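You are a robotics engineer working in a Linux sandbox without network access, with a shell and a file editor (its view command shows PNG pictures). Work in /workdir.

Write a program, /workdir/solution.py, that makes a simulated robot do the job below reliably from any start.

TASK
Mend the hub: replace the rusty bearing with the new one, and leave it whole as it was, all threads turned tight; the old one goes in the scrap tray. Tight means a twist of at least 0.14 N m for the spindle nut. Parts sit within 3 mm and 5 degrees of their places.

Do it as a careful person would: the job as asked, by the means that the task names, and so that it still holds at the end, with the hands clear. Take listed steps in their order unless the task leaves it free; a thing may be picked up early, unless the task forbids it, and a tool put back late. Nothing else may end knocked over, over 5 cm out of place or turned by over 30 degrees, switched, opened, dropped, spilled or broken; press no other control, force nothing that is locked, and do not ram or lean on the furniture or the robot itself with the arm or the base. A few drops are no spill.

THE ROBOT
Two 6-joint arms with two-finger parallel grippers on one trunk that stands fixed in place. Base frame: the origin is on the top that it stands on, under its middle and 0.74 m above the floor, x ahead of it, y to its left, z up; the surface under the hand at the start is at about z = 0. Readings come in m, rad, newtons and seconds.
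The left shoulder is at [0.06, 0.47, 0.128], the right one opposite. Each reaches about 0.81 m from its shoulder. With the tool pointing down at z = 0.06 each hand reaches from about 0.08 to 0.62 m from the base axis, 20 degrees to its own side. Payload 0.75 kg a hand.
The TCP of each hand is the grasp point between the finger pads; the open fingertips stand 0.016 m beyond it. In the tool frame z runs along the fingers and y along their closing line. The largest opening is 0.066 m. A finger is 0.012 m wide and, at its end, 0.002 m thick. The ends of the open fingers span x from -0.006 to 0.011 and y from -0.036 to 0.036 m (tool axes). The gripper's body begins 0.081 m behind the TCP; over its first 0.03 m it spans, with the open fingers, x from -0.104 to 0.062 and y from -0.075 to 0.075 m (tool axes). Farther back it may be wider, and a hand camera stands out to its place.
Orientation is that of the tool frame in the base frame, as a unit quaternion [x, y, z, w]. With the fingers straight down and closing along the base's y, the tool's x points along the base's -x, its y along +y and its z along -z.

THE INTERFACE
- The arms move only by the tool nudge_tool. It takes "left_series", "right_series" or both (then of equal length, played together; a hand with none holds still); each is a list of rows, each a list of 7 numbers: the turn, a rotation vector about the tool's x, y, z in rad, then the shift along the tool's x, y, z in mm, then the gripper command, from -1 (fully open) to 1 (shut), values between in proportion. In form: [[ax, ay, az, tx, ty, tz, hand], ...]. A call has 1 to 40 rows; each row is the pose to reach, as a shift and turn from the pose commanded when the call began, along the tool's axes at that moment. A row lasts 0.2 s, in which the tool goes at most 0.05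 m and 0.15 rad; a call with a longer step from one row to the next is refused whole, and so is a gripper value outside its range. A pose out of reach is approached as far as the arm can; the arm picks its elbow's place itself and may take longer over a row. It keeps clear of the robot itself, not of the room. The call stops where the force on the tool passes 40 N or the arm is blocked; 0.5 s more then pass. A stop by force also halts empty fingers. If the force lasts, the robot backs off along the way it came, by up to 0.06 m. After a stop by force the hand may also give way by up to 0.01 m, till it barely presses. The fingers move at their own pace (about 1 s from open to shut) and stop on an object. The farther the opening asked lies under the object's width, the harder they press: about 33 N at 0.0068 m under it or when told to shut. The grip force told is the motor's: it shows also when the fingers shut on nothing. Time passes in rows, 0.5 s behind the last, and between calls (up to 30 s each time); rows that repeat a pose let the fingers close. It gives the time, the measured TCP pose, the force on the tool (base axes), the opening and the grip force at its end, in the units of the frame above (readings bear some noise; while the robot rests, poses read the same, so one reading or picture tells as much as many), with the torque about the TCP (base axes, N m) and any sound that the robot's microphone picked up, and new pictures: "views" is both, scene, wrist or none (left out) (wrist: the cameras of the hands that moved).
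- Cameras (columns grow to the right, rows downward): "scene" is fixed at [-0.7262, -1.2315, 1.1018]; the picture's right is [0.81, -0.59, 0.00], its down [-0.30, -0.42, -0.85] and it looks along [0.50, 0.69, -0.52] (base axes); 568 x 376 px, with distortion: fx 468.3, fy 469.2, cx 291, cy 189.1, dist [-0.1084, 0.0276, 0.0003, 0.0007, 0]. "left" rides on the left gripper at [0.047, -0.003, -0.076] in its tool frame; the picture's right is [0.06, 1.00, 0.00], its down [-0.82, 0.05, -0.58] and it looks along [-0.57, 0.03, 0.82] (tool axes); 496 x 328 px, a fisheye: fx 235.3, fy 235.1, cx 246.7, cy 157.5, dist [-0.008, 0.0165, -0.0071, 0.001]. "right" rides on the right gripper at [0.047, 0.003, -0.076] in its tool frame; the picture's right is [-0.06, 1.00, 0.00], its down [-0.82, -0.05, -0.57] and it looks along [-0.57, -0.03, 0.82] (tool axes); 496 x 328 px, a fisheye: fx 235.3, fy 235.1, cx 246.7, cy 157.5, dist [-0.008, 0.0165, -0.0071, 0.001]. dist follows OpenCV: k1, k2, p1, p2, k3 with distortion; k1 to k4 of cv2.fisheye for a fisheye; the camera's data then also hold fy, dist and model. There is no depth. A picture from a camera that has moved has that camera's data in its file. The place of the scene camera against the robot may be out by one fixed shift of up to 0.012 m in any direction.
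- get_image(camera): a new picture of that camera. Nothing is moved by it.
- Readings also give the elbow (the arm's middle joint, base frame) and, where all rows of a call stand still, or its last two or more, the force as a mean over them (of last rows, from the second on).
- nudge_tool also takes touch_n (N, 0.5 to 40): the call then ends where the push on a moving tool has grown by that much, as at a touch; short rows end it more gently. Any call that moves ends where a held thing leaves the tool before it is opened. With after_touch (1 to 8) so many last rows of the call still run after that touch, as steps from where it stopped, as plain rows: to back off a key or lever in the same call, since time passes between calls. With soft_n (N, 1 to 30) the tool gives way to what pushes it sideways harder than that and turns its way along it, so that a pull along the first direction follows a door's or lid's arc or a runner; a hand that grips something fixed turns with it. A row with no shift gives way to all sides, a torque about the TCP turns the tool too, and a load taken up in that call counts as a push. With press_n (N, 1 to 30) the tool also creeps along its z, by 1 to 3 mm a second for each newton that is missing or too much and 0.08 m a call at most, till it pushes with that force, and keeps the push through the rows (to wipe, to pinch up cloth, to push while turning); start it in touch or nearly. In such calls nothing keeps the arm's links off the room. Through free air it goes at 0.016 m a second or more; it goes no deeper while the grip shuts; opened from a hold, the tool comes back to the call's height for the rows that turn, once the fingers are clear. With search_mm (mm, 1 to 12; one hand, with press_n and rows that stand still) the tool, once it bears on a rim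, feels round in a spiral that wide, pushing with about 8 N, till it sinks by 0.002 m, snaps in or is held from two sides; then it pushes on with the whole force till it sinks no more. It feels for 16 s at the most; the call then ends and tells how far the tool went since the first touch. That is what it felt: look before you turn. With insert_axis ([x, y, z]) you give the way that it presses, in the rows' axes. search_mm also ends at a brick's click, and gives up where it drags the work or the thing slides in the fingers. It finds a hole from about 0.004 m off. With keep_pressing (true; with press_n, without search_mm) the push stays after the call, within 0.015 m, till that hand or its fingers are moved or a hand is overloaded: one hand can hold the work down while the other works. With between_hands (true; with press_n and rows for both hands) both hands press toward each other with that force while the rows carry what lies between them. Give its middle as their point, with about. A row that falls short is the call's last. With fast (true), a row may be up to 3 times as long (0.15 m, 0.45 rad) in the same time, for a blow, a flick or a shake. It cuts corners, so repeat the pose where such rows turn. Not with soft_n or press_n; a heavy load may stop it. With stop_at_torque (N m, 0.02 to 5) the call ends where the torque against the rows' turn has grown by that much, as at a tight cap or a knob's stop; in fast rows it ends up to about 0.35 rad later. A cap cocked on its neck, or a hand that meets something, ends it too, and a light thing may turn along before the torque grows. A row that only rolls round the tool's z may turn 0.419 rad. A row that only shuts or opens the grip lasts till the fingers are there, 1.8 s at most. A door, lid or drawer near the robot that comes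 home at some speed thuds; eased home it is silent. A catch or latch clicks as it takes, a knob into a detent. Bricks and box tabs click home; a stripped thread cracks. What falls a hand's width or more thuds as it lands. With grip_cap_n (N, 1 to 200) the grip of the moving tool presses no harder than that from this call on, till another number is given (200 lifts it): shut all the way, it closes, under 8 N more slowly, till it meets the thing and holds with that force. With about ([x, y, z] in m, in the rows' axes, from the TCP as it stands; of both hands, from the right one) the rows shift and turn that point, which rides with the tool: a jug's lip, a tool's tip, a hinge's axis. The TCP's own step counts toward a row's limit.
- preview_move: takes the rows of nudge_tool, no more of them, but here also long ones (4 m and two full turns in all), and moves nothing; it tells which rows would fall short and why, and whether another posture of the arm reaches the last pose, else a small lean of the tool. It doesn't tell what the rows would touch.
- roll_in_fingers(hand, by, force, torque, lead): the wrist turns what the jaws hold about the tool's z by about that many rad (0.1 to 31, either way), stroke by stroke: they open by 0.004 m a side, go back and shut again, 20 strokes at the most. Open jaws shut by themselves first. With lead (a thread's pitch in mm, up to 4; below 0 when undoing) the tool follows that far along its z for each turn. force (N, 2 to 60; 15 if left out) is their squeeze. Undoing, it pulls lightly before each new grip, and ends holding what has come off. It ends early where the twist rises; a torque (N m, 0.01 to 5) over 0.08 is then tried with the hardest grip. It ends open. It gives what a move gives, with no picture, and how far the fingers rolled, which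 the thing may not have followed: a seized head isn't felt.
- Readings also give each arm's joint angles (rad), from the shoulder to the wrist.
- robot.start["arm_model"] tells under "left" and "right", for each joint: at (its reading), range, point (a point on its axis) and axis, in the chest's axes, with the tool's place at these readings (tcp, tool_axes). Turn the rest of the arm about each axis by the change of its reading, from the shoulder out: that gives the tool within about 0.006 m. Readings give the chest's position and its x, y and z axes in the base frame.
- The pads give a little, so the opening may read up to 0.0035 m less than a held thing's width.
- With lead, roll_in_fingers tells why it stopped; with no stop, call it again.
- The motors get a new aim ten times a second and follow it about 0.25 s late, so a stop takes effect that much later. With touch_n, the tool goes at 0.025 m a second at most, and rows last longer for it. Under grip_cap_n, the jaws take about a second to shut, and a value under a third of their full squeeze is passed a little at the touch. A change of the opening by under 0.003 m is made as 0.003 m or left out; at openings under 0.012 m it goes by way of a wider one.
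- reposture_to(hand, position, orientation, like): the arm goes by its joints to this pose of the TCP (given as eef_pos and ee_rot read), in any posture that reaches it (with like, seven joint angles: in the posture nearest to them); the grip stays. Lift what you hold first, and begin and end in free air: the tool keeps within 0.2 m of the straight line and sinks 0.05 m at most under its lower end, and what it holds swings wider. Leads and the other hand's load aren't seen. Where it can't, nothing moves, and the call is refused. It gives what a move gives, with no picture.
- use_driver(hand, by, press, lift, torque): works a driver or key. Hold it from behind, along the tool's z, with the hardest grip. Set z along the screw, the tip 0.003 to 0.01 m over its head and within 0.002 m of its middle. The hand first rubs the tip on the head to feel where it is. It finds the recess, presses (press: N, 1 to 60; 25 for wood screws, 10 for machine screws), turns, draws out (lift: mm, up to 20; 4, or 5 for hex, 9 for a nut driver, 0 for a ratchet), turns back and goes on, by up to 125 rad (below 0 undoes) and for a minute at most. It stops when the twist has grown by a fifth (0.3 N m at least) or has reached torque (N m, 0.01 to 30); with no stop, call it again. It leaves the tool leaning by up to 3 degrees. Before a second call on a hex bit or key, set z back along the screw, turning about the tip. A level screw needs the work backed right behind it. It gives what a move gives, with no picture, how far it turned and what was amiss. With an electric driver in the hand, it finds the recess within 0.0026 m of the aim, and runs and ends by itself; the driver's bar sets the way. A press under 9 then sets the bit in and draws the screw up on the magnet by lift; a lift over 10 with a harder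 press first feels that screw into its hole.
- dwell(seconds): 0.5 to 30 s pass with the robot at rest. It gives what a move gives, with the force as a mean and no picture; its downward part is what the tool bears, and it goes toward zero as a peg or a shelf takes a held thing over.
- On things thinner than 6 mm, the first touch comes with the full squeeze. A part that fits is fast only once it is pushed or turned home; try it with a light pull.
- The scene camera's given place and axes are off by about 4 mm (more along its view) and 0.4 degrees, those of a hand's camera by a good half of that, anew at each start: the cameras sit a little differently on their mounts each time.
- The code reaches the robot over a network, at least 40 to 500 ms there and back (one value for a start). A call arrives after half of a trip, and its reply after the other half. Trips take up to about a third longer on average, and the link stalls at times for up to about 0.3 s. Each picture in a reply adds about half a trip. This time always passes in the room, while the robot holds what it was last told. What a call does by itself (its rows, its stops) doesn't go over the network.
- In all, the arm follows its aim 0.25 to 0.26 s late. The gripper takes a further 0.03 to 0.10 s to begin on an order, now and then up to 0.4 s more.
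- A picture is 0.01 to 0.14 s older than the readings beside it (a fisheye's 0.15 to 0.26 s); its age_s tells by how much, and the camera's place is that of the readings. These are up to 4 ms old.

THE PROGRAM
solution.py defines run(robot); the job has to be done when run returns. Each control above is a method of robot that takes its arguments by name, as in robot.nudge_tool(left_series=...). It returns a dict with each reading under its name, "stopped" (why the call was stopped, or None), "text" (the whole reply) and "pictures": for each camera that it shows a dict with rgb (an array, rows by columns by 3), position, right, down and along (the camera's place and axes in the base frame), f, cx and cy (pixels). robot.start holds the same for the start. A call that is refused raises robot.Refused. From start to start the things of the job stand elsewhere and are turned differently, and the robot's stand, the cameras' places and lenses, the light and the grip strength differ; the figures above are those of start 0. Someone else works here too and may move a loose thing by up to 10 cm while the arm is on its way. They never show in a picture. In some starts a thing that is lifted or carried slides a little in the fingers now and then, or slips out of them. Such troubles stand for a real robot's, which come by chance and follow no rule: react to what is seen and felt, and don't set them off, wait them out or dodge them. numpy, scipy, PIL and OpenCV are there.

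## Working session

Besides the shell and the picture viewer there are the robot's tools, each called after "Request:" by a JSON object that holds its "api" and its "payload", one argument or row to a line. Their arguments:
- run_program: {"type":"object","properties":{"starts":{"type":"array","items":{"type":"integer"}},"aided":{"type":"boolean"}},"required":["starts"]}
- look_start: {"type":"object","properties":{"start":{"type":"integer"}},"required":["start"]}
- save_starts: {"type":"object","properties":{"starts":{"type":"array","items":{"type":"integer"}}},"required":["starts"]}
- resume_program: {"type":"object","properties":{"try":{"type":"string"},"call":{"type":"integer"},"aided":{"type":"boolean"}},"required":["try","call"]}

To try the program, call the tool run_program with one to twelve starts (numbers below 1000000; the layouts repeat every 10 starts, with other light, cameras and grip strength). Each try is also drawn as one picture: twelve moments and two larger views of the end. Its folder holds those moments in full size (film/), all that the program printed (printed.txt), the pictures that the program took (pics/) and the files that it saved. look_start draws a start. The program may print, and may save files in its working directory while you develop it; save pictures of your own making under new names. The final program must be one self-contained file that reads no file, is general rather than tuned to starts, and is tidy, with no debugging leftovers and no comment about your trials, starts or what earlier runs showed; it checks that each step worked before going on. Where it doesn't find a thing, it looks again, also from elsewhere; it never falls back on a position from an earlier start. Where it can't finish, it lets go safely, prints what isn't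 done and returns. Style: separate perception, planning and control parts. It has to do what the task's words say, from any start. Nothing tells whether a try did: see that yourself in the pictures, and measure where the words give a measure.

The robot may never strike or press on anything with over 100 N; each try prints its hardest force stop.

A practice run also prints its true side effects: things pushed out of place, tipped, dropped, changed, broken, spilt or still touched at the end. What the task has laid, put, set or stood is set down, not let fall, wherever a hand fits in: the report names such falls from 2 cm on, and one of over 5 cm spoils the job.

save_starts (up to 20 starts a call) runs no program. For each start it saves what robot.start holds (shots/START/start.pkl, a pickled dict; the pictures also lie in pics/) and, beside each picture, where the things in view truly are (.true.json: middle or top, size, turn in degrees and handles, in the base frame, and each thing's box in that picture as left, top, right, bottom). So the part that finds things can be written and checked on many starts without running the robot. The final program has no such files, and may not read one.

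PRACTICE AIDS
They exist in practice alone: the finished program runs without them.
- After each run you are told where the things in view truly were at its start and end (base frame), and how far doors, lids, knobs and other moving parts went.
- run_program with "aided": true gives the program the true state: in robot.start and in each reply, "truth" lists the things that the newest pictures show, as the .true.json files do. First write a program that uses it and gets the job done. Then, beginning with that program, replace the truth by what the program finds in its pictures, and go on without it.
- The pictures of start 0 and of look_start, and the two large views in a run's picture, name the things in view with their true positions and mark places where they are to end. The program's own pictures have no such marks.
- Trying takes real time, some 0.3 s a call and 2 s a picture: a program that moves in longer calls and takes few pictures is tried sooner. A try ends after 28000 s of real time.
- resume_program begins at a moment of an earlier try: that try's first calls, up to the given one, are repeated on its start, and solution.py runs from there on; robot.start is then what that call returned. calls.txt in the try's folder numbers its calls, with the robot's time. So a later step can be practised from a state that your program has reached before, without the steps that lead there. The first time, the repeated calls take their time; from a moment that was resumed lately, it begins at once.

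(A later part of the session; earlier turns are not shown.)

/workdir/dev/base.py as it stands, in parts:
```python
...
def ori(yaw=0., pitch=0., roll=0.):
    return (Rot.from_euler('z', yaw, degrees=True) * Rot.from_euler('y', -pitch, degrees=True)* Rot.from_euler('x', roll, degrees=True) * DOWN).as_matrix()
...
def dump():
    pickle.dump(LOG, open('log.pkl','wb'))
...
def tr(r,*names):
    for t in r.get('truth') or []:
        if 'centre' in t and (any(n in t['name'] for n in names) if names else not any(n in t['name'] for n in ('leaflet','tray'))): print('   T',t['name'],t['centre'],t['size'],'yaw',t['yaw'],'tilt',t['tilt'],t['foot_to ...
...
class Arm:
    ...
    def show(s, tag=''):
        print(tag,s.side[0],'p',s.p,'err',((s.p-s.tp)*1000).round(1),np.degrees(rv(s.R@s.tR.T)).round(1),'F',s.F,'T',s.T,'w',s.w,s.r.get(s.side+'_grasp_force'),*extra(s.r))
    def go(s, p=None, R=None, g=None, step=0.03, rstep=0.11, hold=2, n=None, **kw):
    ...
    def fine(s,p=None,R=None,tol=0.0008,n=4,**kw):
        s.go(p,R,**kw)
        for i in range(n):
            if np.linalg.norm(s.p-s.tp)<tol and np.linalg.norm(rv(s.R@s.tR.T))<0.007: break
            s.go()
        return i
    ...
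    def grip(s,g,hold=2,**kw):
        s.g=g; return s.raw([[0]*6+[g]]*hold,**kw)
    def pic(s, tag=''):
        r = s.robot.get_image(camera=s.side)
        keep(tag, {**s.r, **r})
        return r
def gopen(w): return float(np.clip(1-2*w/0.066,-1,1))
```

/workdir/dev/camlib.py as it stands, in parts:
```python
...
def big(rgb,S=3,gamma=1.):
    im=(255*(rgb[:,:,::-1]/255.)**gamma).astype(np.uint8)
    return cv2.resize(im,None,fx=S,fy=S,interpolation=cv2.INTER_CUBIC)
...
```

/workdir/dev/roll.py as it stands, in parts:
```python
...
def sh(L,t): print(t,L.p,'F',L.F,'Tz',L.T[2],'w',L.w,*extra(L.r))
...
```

Request:
{"api": "resume_program", "payload": {
  "try": "runs/013_start0",
  "call": 183,
  "aided": true
}}

```text
start 0: the program ran to its end; ended at 320 s after 12 calls; force stops 0; side effects: hub body is still touched; picture: runs/017_start0/film.png
truly, at the start (base frame, m): new bearing middle [0.151, -0.19, 0.008], turned 143.0 degrees; four-stud hub middle [0.14, 0.05, 0.076], turned -90.0 degrees; red grease cap middle [0.14, 0.05, 0.125], turned -90.0 degrees; scrap tray top [0.054, 0.26, 0.004], turned -103.0 degrees; hub leaflet middle [0.447, 0.123, 0.133], turned -99.0 degrees; scrap tray middle [0.054, 0.26, 0.014], turned -103.0 degrees
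truly, at the end (base frame, m): new bearing middle [0.151, -0.19, 0.008], turned 143.0 degrees; bearing spacer middle [0.14, 0.05, 0.075], turned -90.0 degrees; four-stud hub middle [0.133, 0.085, 0.179], turned -96.0 degrees; small outer bearing middle [0.132, 0.084, 0.201], turned -96.0 degrees; spindle washer middle [0.133, 0.082, 0.21], turned -95.0 degrees; spindle nut middle [0.183, 0.165, 0.008], turned -163.0 degrees; red grease cap middle [0.263, 0.167, 0.018], turned -97.0 degrees; rusty bearing middle [0.14, 0.05, 0.053], turned -94.0 degrees; scrap tray top [0.054, 0.26, 0.004], turned -103.0 degrees; scrap tray middle [0.054, 0.26, 0.014], turned -103.0 degrees; hub leaflet middle [0.447, 0.123, 0.133], turned -99.0 degrees
moved [  1.  -1. -63.   0.  62.   0.] [0.1343 0.0512 0.2192] F [ -0.2   4.2 -21.4] T [-0.44  0.01 -0.04] tau [7.6 5.9]
moved [ 0. -1.  0.  0. -1. -0.] [0.1341 0.0511 0.2197] F [  1.4  -9.9 -13.9] T [-0.08  0.1  -0.04] tau [8.9 4.3]
moved [ 1. -1.  9.  0. -0.  0.] [0.1333 0.0527 0.2177] F [  3.9 -18.6  -9.1] T [ 0.22  0.16 -0.04] tau [9.7 3.2]
moved [ 0. -3.  9. -1. -4.  0.] [0.1332 0.0539 0.2165] F [  3.7 -23.3  -7.1] T [0.31 0.12 0.03] tau [10.2  2.7]
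moved [-0. -8. 10.  1. -3. -0.] [0.1328 0.0558 0.2161] F [  3.8 -22.6  -6.8] T [ 0.3   0.16 -0.01] tau [9.8 2.6]
moved [  0. -12.  17.  -1.  -4.   0.] [0.1324 0.0591 0.2166] F [  3.6 -22.7  -7.1] T [0.33 0.18 0.01] tau [10.   2.7]
moved [-1. -6.  9.  0. -3.  0.] [0.132  0.0607 0.2166] F [  3.7 -21.7  -7. ] T [0.33 0.17 0.01] tau [9.7 2.6]
moved [-0. -8. 11.  0. -2.  0.] [0.1316 0.063  0.2168] F [  3.9 -23.1  -6.2] T [ 0.31  0.16 -0.01] tau [9.7 2.4]
moved [-0. -7.  9. -0. -3. -0.] [0.1314 0.0648 0.2167] F [  4.1 -22.4  -7.6] T [0.3  0.12 0.01] tau [10.1  2.8]
moved [-0. -8. 12.  0. -6. -0.] [0.1312 0.0666 0.2165] F [  4.  -20.3  -9.2] T [ 0.15  0.15 -0.02] tau [10.   3.1]
moved [  0. -11.  16.   0.  -5.   0.] [0.1305 0.0695 0.2163] F [  3.7 -21.6  -7.2] T [0.32 0.13 0.01] tau [9.6 2.6]
moved [ -1. -62.  89.   2. -29.  -1.] [0.1276 0.0865 0.2149] F [  4.  -19.3  -8.6] T [0.31 0.18 0.  ] tau [9.4 2.8]
```

```bash
cd /workdir
python3 - <<'EOF'
import sys; sys.path.insert(0,'dev')
from camlib import *
a=cv2.imread('runs/012_start0/pics/195_left.png')[:,:,::-1]; b=cv2.imread('runs/004_start0/pics/007_right.png')[:,:,::-1]; c=cv2.imread('runs/012_start0/pics/207_right.png')[:,:,::-1]
A=big(a[70:220,160:330],5,0.55); B=big(b[0:250,170:390],3,0.6)[::-1,::-1]; C=big(c[90:240,235:320],5,0.6)[::-1,::-1]
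cv2.imwrite('tmp/m.png',np.hstack([A,B,C]))
EOF
```

```text
(no output)
```

View /workdir/tmp/m.png

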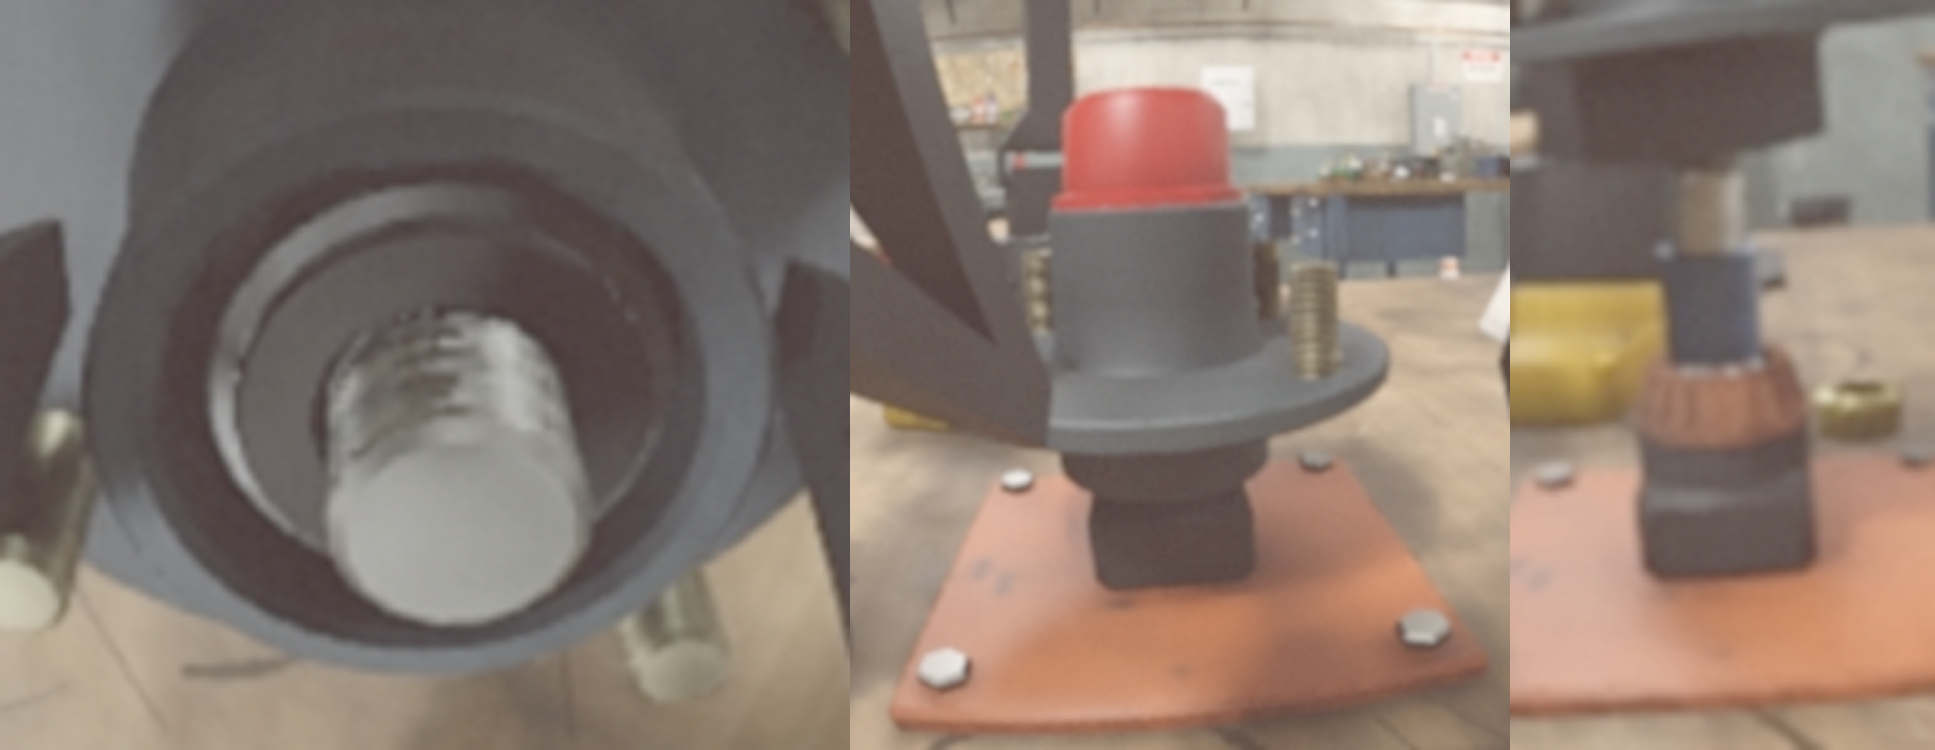

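```bash
cd /workdir; ls; ls dev runs; nproc; free -g
```

```text
dev
pics
runs
shots
solution.py
start0
tmp
dev:
base.py
camlib.py
e1.py
e10.py
e2.py
e3.py
e4.py
e5.py
e6.py
e7.py
e8.py
e9.py
kin.py
last.sh
mk.sh
model.py
mont.py
roll.py

runs:
002_start1
003_start0
004_start0
005_start0
006_start0
007_start0
007_start2
007_start7
008_start0
009_start0
010_start0
011_start0
012_start0
013_start0
014_start0
015_start0
016_start0
017_start0
2
               total        used        free      shared  buff/cache   available
Mem:               3           0           3           0           0           3
Swap:              0           0           0
```

```bash
cd /workdir; cat dev/base.py dev/kin.py dev/roll.py dev/camlib.py dev/mk.sh dev/last.sh
```

```text
import numpy as np, cv2, json, pickle, time
from scipy.spatial.transform import Rotation as Rot
np.set_printoptions(precision=4, suppress=True, linewidth=200)
DOWN = Rot.from_quat([0, 1, 0, 0])
def ori(yaw=0., pitch=0., roll=0.):
    return (Rot.from_euler('z', yaw, degrees=True) * Rot.from_euler('y', -pitch, degrees=True)* Rot.from_euler('x', roll, degrees=True) * DOWN).as_matrix()
LOG=[]
def keep(tag, r):
    LOG.append((tag, {k:v for k,v in r.items()}))
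def dump():
    pickle.dump(LOG, open('log.pkl','wb'))
def extra(r): return [l for l in r['text'].split('\n') if not l.startswith(('left_','right_','chest','time','left joints','right joints'))]
def tr(r,*names):
    for t in r.get('truth') or []:
        if 'centre' in t and (any(n in t['name'] for n in names) if names else not any(n in t['name'] for n in ('leaflet','tray'))): print('   T',t['name'],t['centre'],t['size'],'yaw',t['yaw'],'tilt',t['tilt'],t['foot_top_z'])
def rv(R): return Rot.from_matrix(R).as_rotvec()
MODEL=None
class Arm:
    def __init__(s, robot, side):
        s.robot, s.side = robot, side
        m=robot.start.get('arm_model') or MODEL
        s.K=Kin(m[side],robot.start['chest position'])
        s.take(robot.start); s.s=np.full(6,0.5)
        s.tp,s.tR=s.p.copy(),s.R
        s.g = -1. if s.w>0.064 else 1.
    def take(s, r):
        s.r = r
        if s.side+'_eef_pos' in r:
            s.w = r[s.side+'_gripper_width']; s.F = np.array(r[s.side+'_contact_force']); s.T=np.array(r[s.side+'_torque'])
            s.q = np.array(r[s.side+'_joint angles'])[JOINTS]
            s.p = np.array(r[s.side+'_eef_pos']); s.R=Rot.from_quat(r[s.side+'_ee_rot']).as_matrix()
            s.q = s.K.ik(s.p,s.R,s.q)*0.5+s.q*0.5
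        return r
    def band(s,q):
        p,_,_,pts=s.K.chain(q); reach=np.linalg.norm((pts[4]-pts[0])[:2])
        W=np.array([4,12+42*reach,12,4,7,6])/1000.
        lo=np.array([-4,-W[1]*1000+2,-6,8,-5,-5])/1000.
        return lo,W
    def show(s, tag=''):
        print(tag,s.side[0],'p',s.p,'err',((s.p-s.tp)*1000).round(1),np.degrees(rv(s.R@s.tR.T)).round(1),'F',s.F,'T',s.T,'w',s.w,s.r.get(s.side+'_grasp_force'),*extra(s.r))
    def go(s, p=None, R=None, g=None, step=0.03, rstep=0.11, hold=2, n=None, **kw):
        p = s.tp if p is None else np.array(p, float); R = s.tR if R is None else R
        if g is not None: s.g = g
        s.tp,s.tR=p,R
        p0,R0=s.K.fk(s.q); d=p-p0; w=rv(R@R0.T)
        n = min(int(max(1, np.ceil(np.linalg.norm(d)/step), np.ceil(np.linalg.norm(w)/rstep))),40-hold)
        lo,W=s.band(s.q); cq=s.q+lo+s.s*W; cp,cR=s.K.fk(cq)
        q=s.q.copy(); qa=q.copy(); st=s.s.copy(); rows=[]
        for k in range(1,n+1):
            q=s.K.ik(p0+d*k/n,Rot.from_rotvec(w*k/n).as_matrix()@R0,q)
            mv=np.abs(q-qa)>0.0012
            st[mv]=(q>qa)[mv]; qa[mv]=q[mv]
            lo,W=s.band(q); pk,Rk=s.K.fk(qa+lo+st*W)
            rows.append([*map(float,rv(cR.T@Rk)),*map(float,cR.T@(pk-cp)*1000),float(s.g)])
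        rows += [rows[-1]]*hold
        r = s.take(s.robot.nudge_tool(**{s.side+'_series': rows}, **kw)); s.s=st
        if r['stopped']: print('STOPPED', r['stopped'])
        return r
    def fine(s,p=None,R=None,tol=0.0008,n=4,**kw):
        s.go(p,R,**kw)
        for i in range(n):
            if np.linalg.norm(s.p-s.tp)<tol and np.linalg.norm(rv(s.R@s.tR.T))<0.007: break
            s.go()
        return i
    def raw(s,rows,**kw):
        r=s.take(s.robot.nudge_tool(**{s.side+'_series': [[float(x) for x in r] for r in rows]}, **kw))
        if r['stopped']: print('STOPPED', r['stopped'])
        return r
    def grip(s,g,hold=2,**kw):
        s.g=g; return s.raw([[0]*6+[g]]*hold,**kw)
    def pic(s, tag=''):
        r = s.robot.get_image(camera=s.side)
        keep(tag, {**s.r, **r})
        return r
def gopen(w): return float(np.clip(1-2*w/0.066,-1,1))
import numpy as np
from scipy.spatial.transform import Rotation as Rot
JOINTS=[0,1,3,4,5,6]
class Kin:
    def __init__(s, model, chest):
        s.q0=np.array(model['at'])[JOINTS]; s.pt=np.array(model['point'])[JOINTS]+np.array(chest)
        ax=np.array(model['axis'])[JOINTS]; s.ax=ax/np.linalg.norm(ax,axis=1,keepdims=True)
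        s.p0=np.array(model['tcp'])+np.array(chest); s.R0=Rot.from_matrix(np.array(model['tool_axes']).T).as_matrix()
        s.lim=np.array(model['range'])[JOINTS]
    def chain(s,q):
        R=np.eye(3); t=np.zeros(3); pts=[]; axs=[]
        for i in range(6):
            pts.append(R@s.pt[i]+t); axs.append(R@s.ax[i])
            Ri=Rot.from_rotvec(s.ax[i]*(q[i]-s.q0[i])).as_matrix()
            t=R@(s.pt[i]-Ri@s.pt[i])+t; R=R@Ri
        p=R@s.p0+t; pts=np.array(pts); axs=np.array(axs)
        return p,R@s.R0,np.vstack([np.cross(axs,p-pts).T,axs.T]),pts
    def fk(s,q): return s.chain(q)[:2]
    def ik(s,p,R,q):
        q=np.array(q,float)
        for _ in range(40):
            p1,R1,J,_=s.chain(q); e=np.r_[p-p1,Rot.from_matrix(R@R1.T).as_rotvec()]
            if np.linalg.norm(e)<1e-6: break
            d=np.linalg.solve(J.T@J+1e-6*np.eye(6),J.T@e); q+=d*min(1,0.3/np.abs(d).max())
        return q
def roll(L,a,g=None,hold=2,**kw):
    n=int(np.ceil(abs(a)/0.4)); g=L.g if g is None else g
    rows=[[0,0,a*k/n,0,0,0,g] for k in range(1,n+1)]
    return L.raw(rows+rows[-1:]*hold,**kw)
def sh(L,t): print(t,L.p,'F',L.F,'Tz',L.T[2],'w',L.w,*extra(L.r))
def setdown(L,xy,z0,R=None):
    L.go([*xy,z0+0.012],R); L.go()
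    z=z0+0.012
    for i in range(12):
        z-=0.003; L.go([*xy,z],step=0.003,hold=1)
        if L.p[2]-z>0.003 and L.F[2]>11: break
    sh(L,'down')
import numpy as np, cv2, pickle
from scipy.spatial.transform import Rotation as Rot
np.set_printoptions(precision=4, suppress=True, linewidth=200)
class Cam:
    def __init__(s, pic):
        s.p=np.array(pic['position'],float); M=np.array([pic['right'],pic['down'],pic['along']],float).T
        s.R=Rot.from_matrix(M).as_matrix(); s.f=np.array([pic['f'],pic.get('fy',pic['f'])]); s.c=np.array([pic['cx'],pic['cy']]); s.k=np.array(pic['dist']); s.model=pic['model']; s.rgb=pic.get('rgb')
    def moved(s, x):
        import copy; c=copy.copy(s); c.p=s.p+x[:3]; c.R=Rot.from_rotvec(x[3:6]).as_matrix()@s.R; return c
    def proj(s,P):
        Q=(np.asarray(P,float)-s.p)@s.R
        if s.model=='fisheye':
            r=np.hypot(Q[...,0],Q[...,1])+1e-12; t=np.arctan2(r,Q[...,2]); t2=t*t
            td=t*(1+t2*(s.k[0]+t2*(s.k[1]+t2*(s.k[2]+t2*s.k[3]))))
            return Q[...,:2]*(td/r)[...,None]*s.f+s.c
        x=Q[...,0]/Q[...,2]; y=Q[...,1]/Q[...,2]; r2=x*x+y*y; k=s.k
        g=1+r2*(k[0]+r2*(k[1]+r2*k[4]))
        return np.stack([x*g+2*k[2]*x*y+k[3]*(r2+2*x*x), y*g+k[2]*(r2+2*y*y)+2*k[3]*x*y],-1)*s.f+s.c
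    def ray(s,uv):
        d=(np.asarray(uv,float)-s.c)/s.f; td=np.linalg.norm(d,axis=-1)+1e-12; t=td.copy()
        if s.model=='fisheye':
            for _ in range(8):
                t2=t*t; t=td/(1+t2*(s.k[0]+t2*(s.k[1]+t2*(s.k[2]+t2*s.k[3]))))
            v=np.concatenate([d*(np.sin(t)/td)[...,None],np.cos(t)[...,None]],-1)
        else:
            for _ in range(8):
                t2=t*t; t=td/(1+t2*(s.k[0]+t2*s.k[1]))
            v=np.concatenate([d*(t/td)[...,None],np.ones_like(t)[...,None]],-1); v/=np.linalg.norm(v,axis=-1,keepdims=True)
        return v@s.R.T
    def onz(s,uv,z):
        v=s.ray(uv); return s.p+v*((z-s.p[2])/v[...,2])[...,None]
def circle(c,r,z,n=90):
    a=np.linspace(0,2*np.pi,n,endpoint=False); return np.stack([c[0]+r*np.cos(a),c[1]+r*np.sin(a),z+0*a],-1)
def big(rgb,S=3,gamma=1.):
    im=(255*(rgb[:,:,::-1]/255.)**gamma).astype(np.uint8)
    return cv2.resize(im,None,fx=S,fy=S,interpolation=cv2.INTER_CUBIC)
def dots(im,uv,S=3,col=(0,255,0),r=1):
    for u in np.asarray(uv).reshape(-1,2):
        if np.all(np.abs(u)<5000): cv2.circle(im,(int(round((u[0]+.5)*S-.5)),int(round((u[1]+.5)*S-.5))),r,col,-1)
cd /workdir; cat dev/base.py dev/kin.py dev/model.py "$@" > solution.py
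cd /workdir; cd $(ls -d runs/*/ | tail -1); pwd; tail -1 calls.txt; [ -n "$P" ] && cut -c1-230 printed.txt; python3 /workdir/dev/mont.py $(ls pics/*.png | grep -v 000_) "$@"
```

View /workdir/start0/pics/000_scene.png

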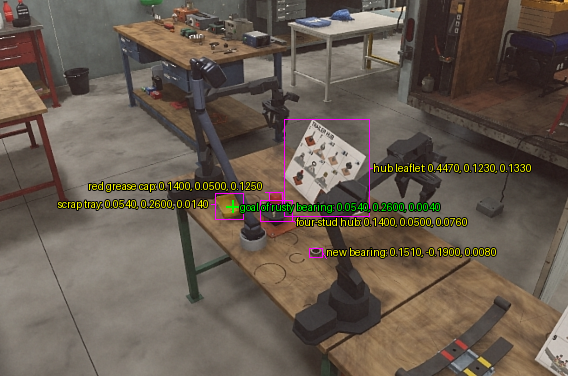

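```bash
cd /workdir; cat dev/e7.py dev/e8.py dev/e9.py dev/e10.py; cat dev/mont.py; sed -n 120,200p runs/012_start0/calls.txt | cut -c1-160; cat shots/0/pics/000_scene.true.json | head -c 3000
```

```text
def run(robot):
    L = Arm(robot,'left'); R = Arm(robot,'right')
    z=0.1375
    for i in range(14):
        L.fine([0.1365,0.0525,z], ori(-150),g=gopen(0.045),n=1)
        L.grip(1.)
        r=roll(L,-np.pi); sh(L,'rolled'); p=L.p.copy()
        L.go(L.p+[0,0,0.003],L.R); sh(L,'   pulled')
        tr(L.pic(),'nut')
        if L.p[2]-p[2]>0.0025: 
            L.go(L.p+[0,0,0.004],L.R); sh(L,'   pulled')
            if L.p[2]-p[2]>0.005: break
        L.go(p,L.R)
        L.grip(gopen(0.045))
        roll(L,np.pi); z+=0.00075
    L.go(L.p+[0,0,0.02],L.R); tr(L.pic()); R.pic()
    dump()
def run(robot):
    L = Arm(robot,'left'); R = Arm(robot,'right')
    L.go([0.14,0.06,0.18],ori(-70)); L.go([0.18,0.17,0.18]); setdown(L,[0.18,0.17],0.021)
    L.grip(gopen(0.045)); L.go([0.18,0.17,0.06]); tr(L.pic(),'nut'); L.go([0.18,0.17,0.18],g=-1)
    L.fine([0.136,0.0515,0.17],ori(-80)); L.pic()
    L.fine([0.136,0.02,0.145]); L.pic()
    L.fine([0.136,0.0515,0.14]); L.pic()
    L.fine([0.136,0.0515,0.108],step=0.005); L.show(); L.pic(); R.pic()
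    L.grip(1.); L.show()
    for z in (0.12,0.15,0.2,0.22):
        L.go([0.136,0.0515,z],step=0.004); L.show(); tr(L.pic(),'four','washer','outer','rusty','spacer'); 
    tr(R.pic())
    dump()
def run(robot):
    L = Arm(robot,'left'); L.g=1.
    z0=L.p[2]; c=0
    def mv(d,step=4):
        nonlocal c
        n=int(np.ceil(abs(d)/step)); rows=[[0,0,0,0,0,-d*k/n,1] for k in range(1,n+1)]
        r=L.raw(rows+rows[-1:]*2); c+=d
        print('cmd',c,'lag',round(c-(L.p[2]-z0)*1000,1),L.p,'F',L.F,'q',L.q[[1,2,4]])
    for d in [5]*6+[10,10,20,20,20,-5,-5,-5,-5,-5,-5,5,5,5,5,5,5]: mv(d)
    dump()
def run(robot):
    L = Arm(robot,'left'); L.g=1.
    def tau():
        p,R,J,pts=L.K.chain(L.q); w=pts[4]; out=[]
        for i in (1,2):
            ax=J[3:,i]; out.append(np.cross(ax,w-pts[i])@L.F+ax@L.T)
        return np.round(out,1)
    def mv(dq,n=2,hold=2):
        q=L.q.copy(); p0,R0=L.K.fk(q); rows=[]
        for k in range(1,n+1):
            p,R=L.K.fk(q+np.array(dq)/1000*k/n); rows.append([*rv(R0.T@R),*(R0.T@(p-p0)*1000),1])
        r=L.raw(rows+rows[-1:]*hold); print('moved',((L.q-q)*1000).round(0),L.p,'F',L.F,'T',L.T,'tau',tau())
        if r['stopped']: raise SystemExit
    try:
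        mv([0,0,-60,0,60,0],6)
        for i in range(10): mv([0,-8,12,0,-4,0],1,2)
        mv([0,-60,90,0,-30,0],6)
    except SystemExit: pass
    dump()
import sys, cv2, numpy as np, os
def mont(files, out, cols=3, scale=1., rot=False, crop=None):
    ims=[]
    for f in files:
        im=cv2.imread(f) if isinstance(f,str) else f
        if crop: im=im[crop[1]:crop[3],crop[0]:crop[2]]
        if rot: im=im[::-1,::-1]
        im=cv2.resize(im,None,fx=scale,fy=scale,interpolation=cv2.INTER_CUBIC)
        if isinstance(f,str): cv2.putText(im,os.path.basename(f)[:-4],(3,14),0,0.5,(0,255,255),1)
        ims.append(im)
    h=max(i.shape[0] for i in ims); w=max(i.shape[1] for i in ims)
    ims=[cv2.copyMakeBorder(i,0,h-i.shape[0],0,w-i.shape[1],0) for i in ims]
    while len(ims)%cols: ims.append(ims[0]*0)
    cv2.imwrite(out,np.vstack([np.hstack(ims[i:i+cols]) for i in range(0,len(ims),cols)]))
if __name__=='__main__':
    import argparse
    a=argparse.ArgumentParser(); a.add_argument('files',nargs='+'); a.add_argument('-o',default='/workdir/tmp/m.png'); a.add_argument('-c',type=int,default=3); a.add_argument('-s',type=float,default=1); a.add_argument('-r',action='store_true'); a.add_argument('--crop',type=int,nargs=4)
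    a=a.parse_args(); mont(a.files,a.o,a.c,a.s,a.r,a.crop)
120 204.3 s nudge_tool
121 207.0 s nudge_tool
122 208.4 s nudge_tool
123 208.7 s get_image
124 210.2 s nudge_tool
125 211.6 s nudge_tool
126 216.0 s nudge_tool
127 218.0 s nudge_tool
128 220.2 s nudge_tool
129 221.6 s nudge_tool
130 223.0 s nudge_tool
131 224.2 s nudge_tool
132 225.6 s nudge_tool
133 226.9 s nudge_tool
134 228.3 s nudge_tool
135 229.7 s nudge_tool
136 231.3 s nudge_tool
137 231.6 s get_image
138 233.9 s nudge_tool
139 236.1 s nudge_tool
140 237.5 s nudge_tool
141 238.9 s nudge_tool
142 240.3 s nudge_tool
143 241.7 s nudge_tool
144 242.0 s get_image
145 243.9 s nudge_tool
146 245.3 s nudge_tool
147 246.7 s nudge_tool
148 248.1 s nudge_tool
149 249.5 s nudge_tool
150 249.7 s get_image
151 251.4 s nudge_tool
152 252.8 s nudge_tool
153 254.2 s nudge_tool
154 254.5 s get_image
155 257.2 s nudge_tool
156 258.6 s nudge_tool
157 260.0 s nudge_tool
158 260.3 s get_image
159 260.7 s get_image
160 262.3 s nudge_tool
161 264.1 s nudge_tool
162 264.4 s get_image
163 267.8 s nudge_tool
164 268.0 s get_image
165 272.8 s nudge_tool
166 273.0 s get_image
167 275.0 s nudge_tool
168 275.3 s get_image
169 275.7 s get_image
{"time_s": 0.0, "things": [{"name": "new bearing", "centre": [0.151, -0.19, 0.008], "size": [0.045, 0.045, 0.016], "yaw": 143.0, "tilt": 0, "foot_top_z": [0.0, 0.016], "box": [309, 248, 322, 257]}, {"name": "four-stud hub", "centre": [0.14, 0.05, 0.076], "size": [0.126, 0.126, 0.072], "yaw": -90.0, "tilt": 0, "foot_top_z": [0.04, 0.112], "box": [260, 200, 292, 221]}, {"name": "red grease cap", "centre": [0.14, 0.05, 0.125], "size": [0.051, 0.051, 0.035], "yaw": -90.0, "tilt": 0, "foot_top_z": [0.107, 0.142], "box": [269, 192, 282, 204]}, {"name": "scrap tray", "top": [0.054, 0.26, 0.004], "size":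 [0.128, 0.098], "yaw": -103.0}, {"name": "hub leaflet", "centre": [0.447, 0.123, 0.133], "size": [0.42, 0.193, 0.265], "yaw": -99.0, "tilt": 0, "foot_top_z": [0.0, 0.265], "box": [284, 119, 369, 216]}, {"name": "scrap tray", "centre": [0.054, 0.26, 0.014], "size": [0.14, 0.11, 0.028], "yaw": -103.0, "tilt": 0, "foot_top_z": [0.0, 0.028], "box": [215, 193, 243, 219]}]}
```

```bash
cd /workdir; ls runs/012_start0/pics/*.png; python3 dev/mont.py $(ls runs/012_start0/pics/*.png | grep -v 000_ | tail -12) -c 3 -s 1.0
```

```text
runs/012_start0/pics/172_left.png
runs/012_start0/pics/180_left.png
runs/012_start0/pics/186_left.png
runs/012_start0/pics/190_left.png
runs/012_start0/pics/195_left.png
runs/012_start0/pics/196_right.png
runs/012_start0/pics/199_left.png
runs/012_start0/pics/201_left.png
runs/012_start0/pics/204_left.png
runs/012_start0/pics/206_left.png
runs/012_start0/pics/207_right.png
```

View /workdir/tmp/m.png

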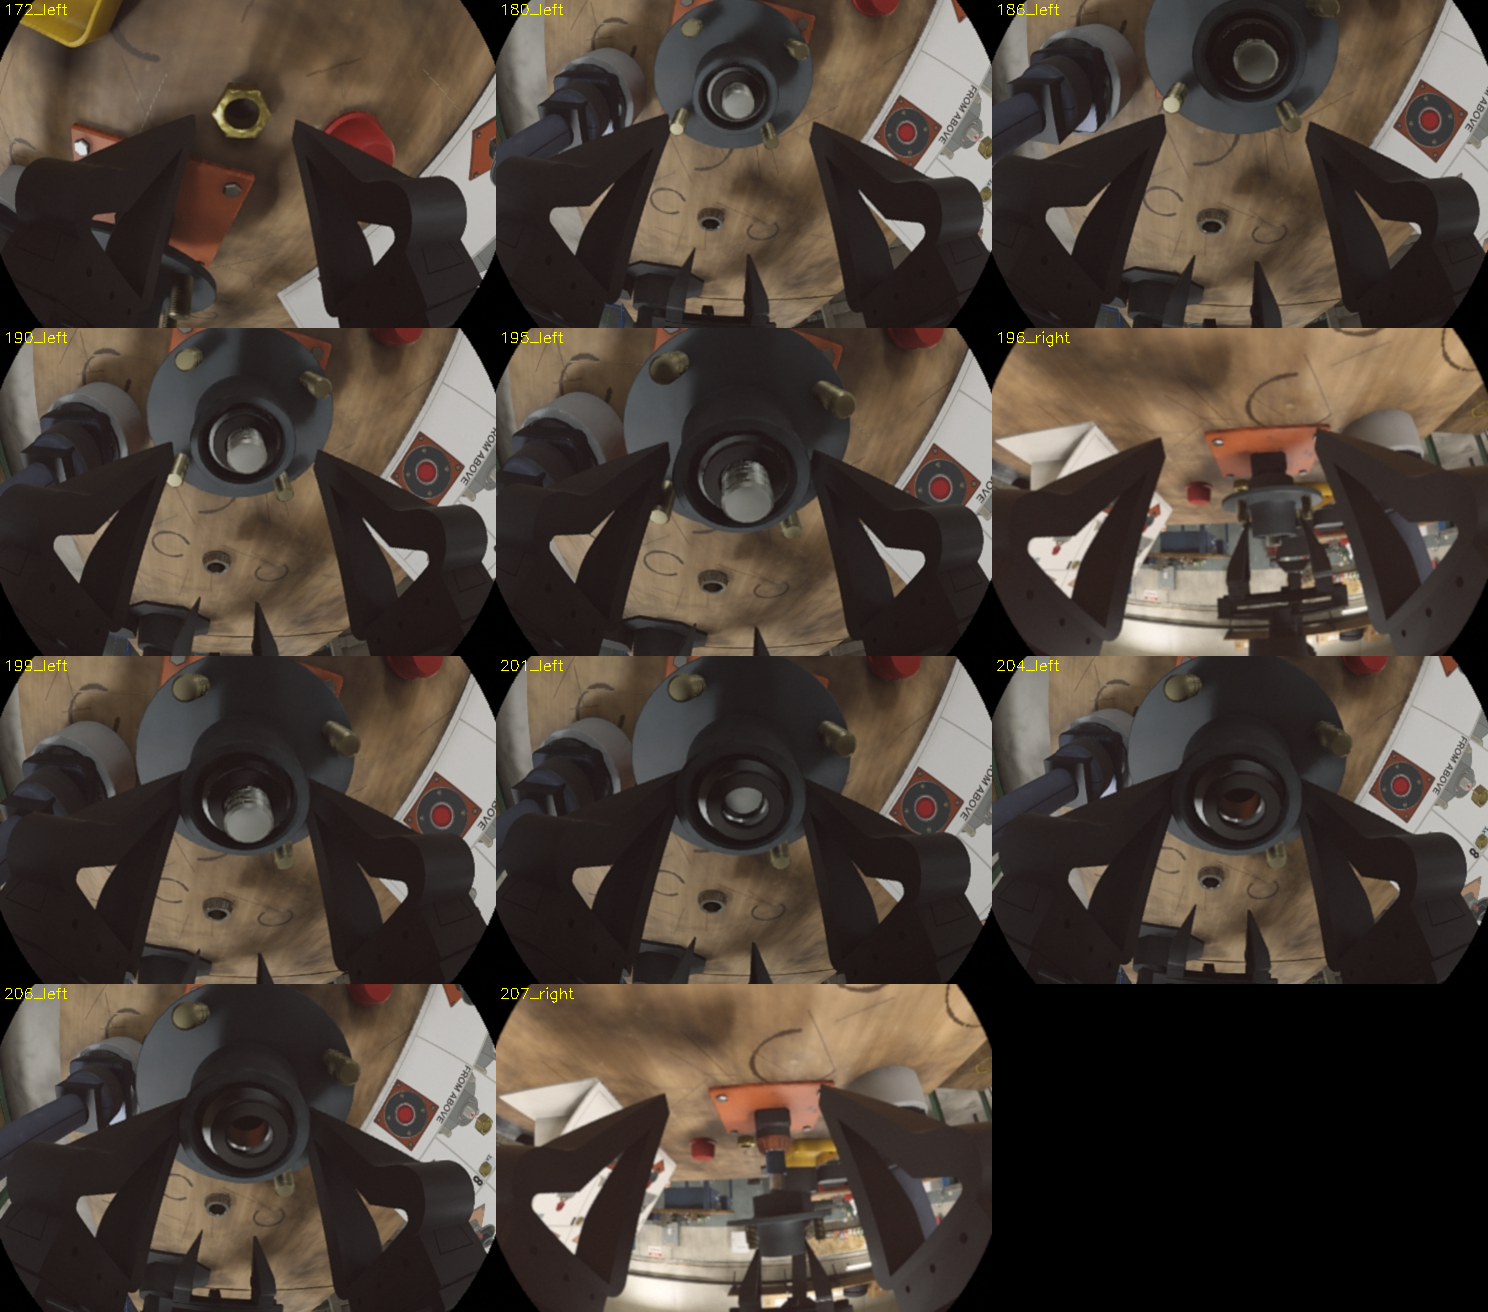

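```bash
cd /workdir; cat > dev/e11.py <<'EOF'
def run(robot):
    L = Arm(robot,'left'); R = Arm(robot,'right')
    c=[0.136,0.0515]
    L.fine([*c,0.135],ori(-80),g=gopen(0.036)); L.show(); L.pic(); R.pic()
    z=0.135
    for i in range(10):
        z-=0.002; L.go([*c,z],step=0.002,hold=2); sh(L,'z%.3f'%z)
        if L.p[2]-z>0.003 and L.F[2]>11: break
    L.pic(); R.pic()
    L.go(L.p+[0,0,0.0003],L.R); sh(L,'eased')
    L.grip(1.); sh(L,'grip'); L.pic()
    L.go([*c,0.135],step=0.002); sh(L,'up'); tr(L.pic(),'washer','outer')
    L.go([*c,0.16],step=0.003); sh(L,'up'); tr(L.pic(),'washer','outer'); R.pic()
    dump()
EOF
sh dev/mk.sh dev/roll.py dev/e11.py
```

```text
(no output)
```

Request:
{"api": "resume_program", "payload": {
  "try": "runs/012_start0",
  "call": 149,
  "aided": true
}}

```text
start 0: the program ran to its end; ended at 279 s after 23 calls; force stops 0; side effects: hub washer is still touched; picture: runs/018_start0/film.png
truly, at the start (base frame, m): new bearing middle [0.151, -0.19, 0.008], turned 143.0 degrees; four-stud hub middle [0.14, 0.05, 0.076], turned -90.0 degrees; red grease cap middle [0.14, 0.05, 0.125], turned -90.0 degrees; scrap tray top [0.054, 0.26, 0.004], turned -103.0 degrees; hub leaflet middle [0.447, 0.123, 0.133], turned -99.0 degrees; scrap tray middle [0.054, 0.26, 0.014], turned -103.0 degrees
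truly, at the end (base frame, m): new bearing middle [0.151, -0.19, 0.008], turned 143.0 degrees; four-stud hub middle [0.139, 0.05, 0.076], turned -90.0 degrees; small outer bearing middle [0.14, 0.05, 0.098], turned -90.0 degrees; spindle washer middle [0.134, 0.051, 0.14], turned -83.0 degrees; spindle nut middle [0.183, 0.165, 0.008], turned -163.0 degrees; red grease cap middle [0.263, 0.167, 0.018], turned -97.0 degrees; scrap tray top [0.054, 0.26, 0.004], turned -103.0 degrees; scrap tray middle [0.054, 0.26, 0.014], turned -103.0 degrees; hub leaflet middle [0.447, 0.123, 0.133], turned -99.0 degrees
 l p [0.1358 0.0511 0.1349] err [-0.2 -0.4 -0.1] [-0.1 -0.1  0.1] F [-1.2 14.1 -4. ] T [-0.41  0.03  0.04] w 0.0356 0.1
z0.133 [0.1366 0.0517 0.1335] F [ 0.8 -2.9  4.9] Tz 0.02 w 0.0356
z0.131 [0.1356 0.0518 0.1325] F [ 0.7 -2.   6.5] Tz 0.03 w 0.0356
z0.129 [0.1374 0.0522 0.1283] F [ 0.  -1.7  5.6] Tz -0.06 w 0.0356
z0.127 [0.136  0.0515 0.1274] F [1.  0.3 4.2] Tz 0.02 w 0.0356
z0.125 [0.1363 0.0512 0.1254] F [-0.2  2.5  2.9] Tz -0.03 w 0.0356
z0.123 [0.1366 0.0508 0.1245] F [ 0.7 -1.6  6.5] Tz 0.02 w 0.0356
z0.121 [0.1367 0.0507 0.1238] F [ 2.5 -6.7 16.2] Tz -0.06 w 0.0352
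z0.119 [0.1369 0.0505 0.1237] F [ 1.8 -6.7 18.3] Tz -0.05 w 0.0352
eased [0.1368 0.0506 0.1237] F [ 2.4 -6.6 15.9] Tz -0.04 w 0.0352
grip [0.1368 0.0511 0.1236] F [ 2.5 -8.9 18. ] Tz -0.04 w 0.0306
up [0.1365 0.0525 0.1269] F [ 2.1 -0.9 -7.7] Tz 0.0 w 0.0304
   T small outer bearing [0.14, 0.05, 0.098] [0.038, 0.038, 0.016] yaw -90.0 tilt 0 [0.09, 0.106]
   T spindle washer [0.14, 0.051, 0.111] [0.033, 0.031, 0.003] yaw -84.0 tilt 1 [0.109, 0.113]
up [0.1314 0.0527 0.1549] F [ 0.8 -1.6 -6.9] Tz 0.02 w 0.0304
   T small outer bearing [0.14, 0.05, 0.098] [0.038, 0.038, 0.016] yaw -90.0 tilt 0 [0.09, 0.106]
   T spindle washer [0.134, 0.051, 0.139] [0.033, 0.031, 0.003] yaw -83.0 tilt 3 [0.137, 0.142]
```

```bash
cd /workdir; sh dev/last.sh -c 3 -s 2.2 --crop 140 30 360 200
```

```text
/workdir/runs/018_start0
172 278.5 s get_image
```

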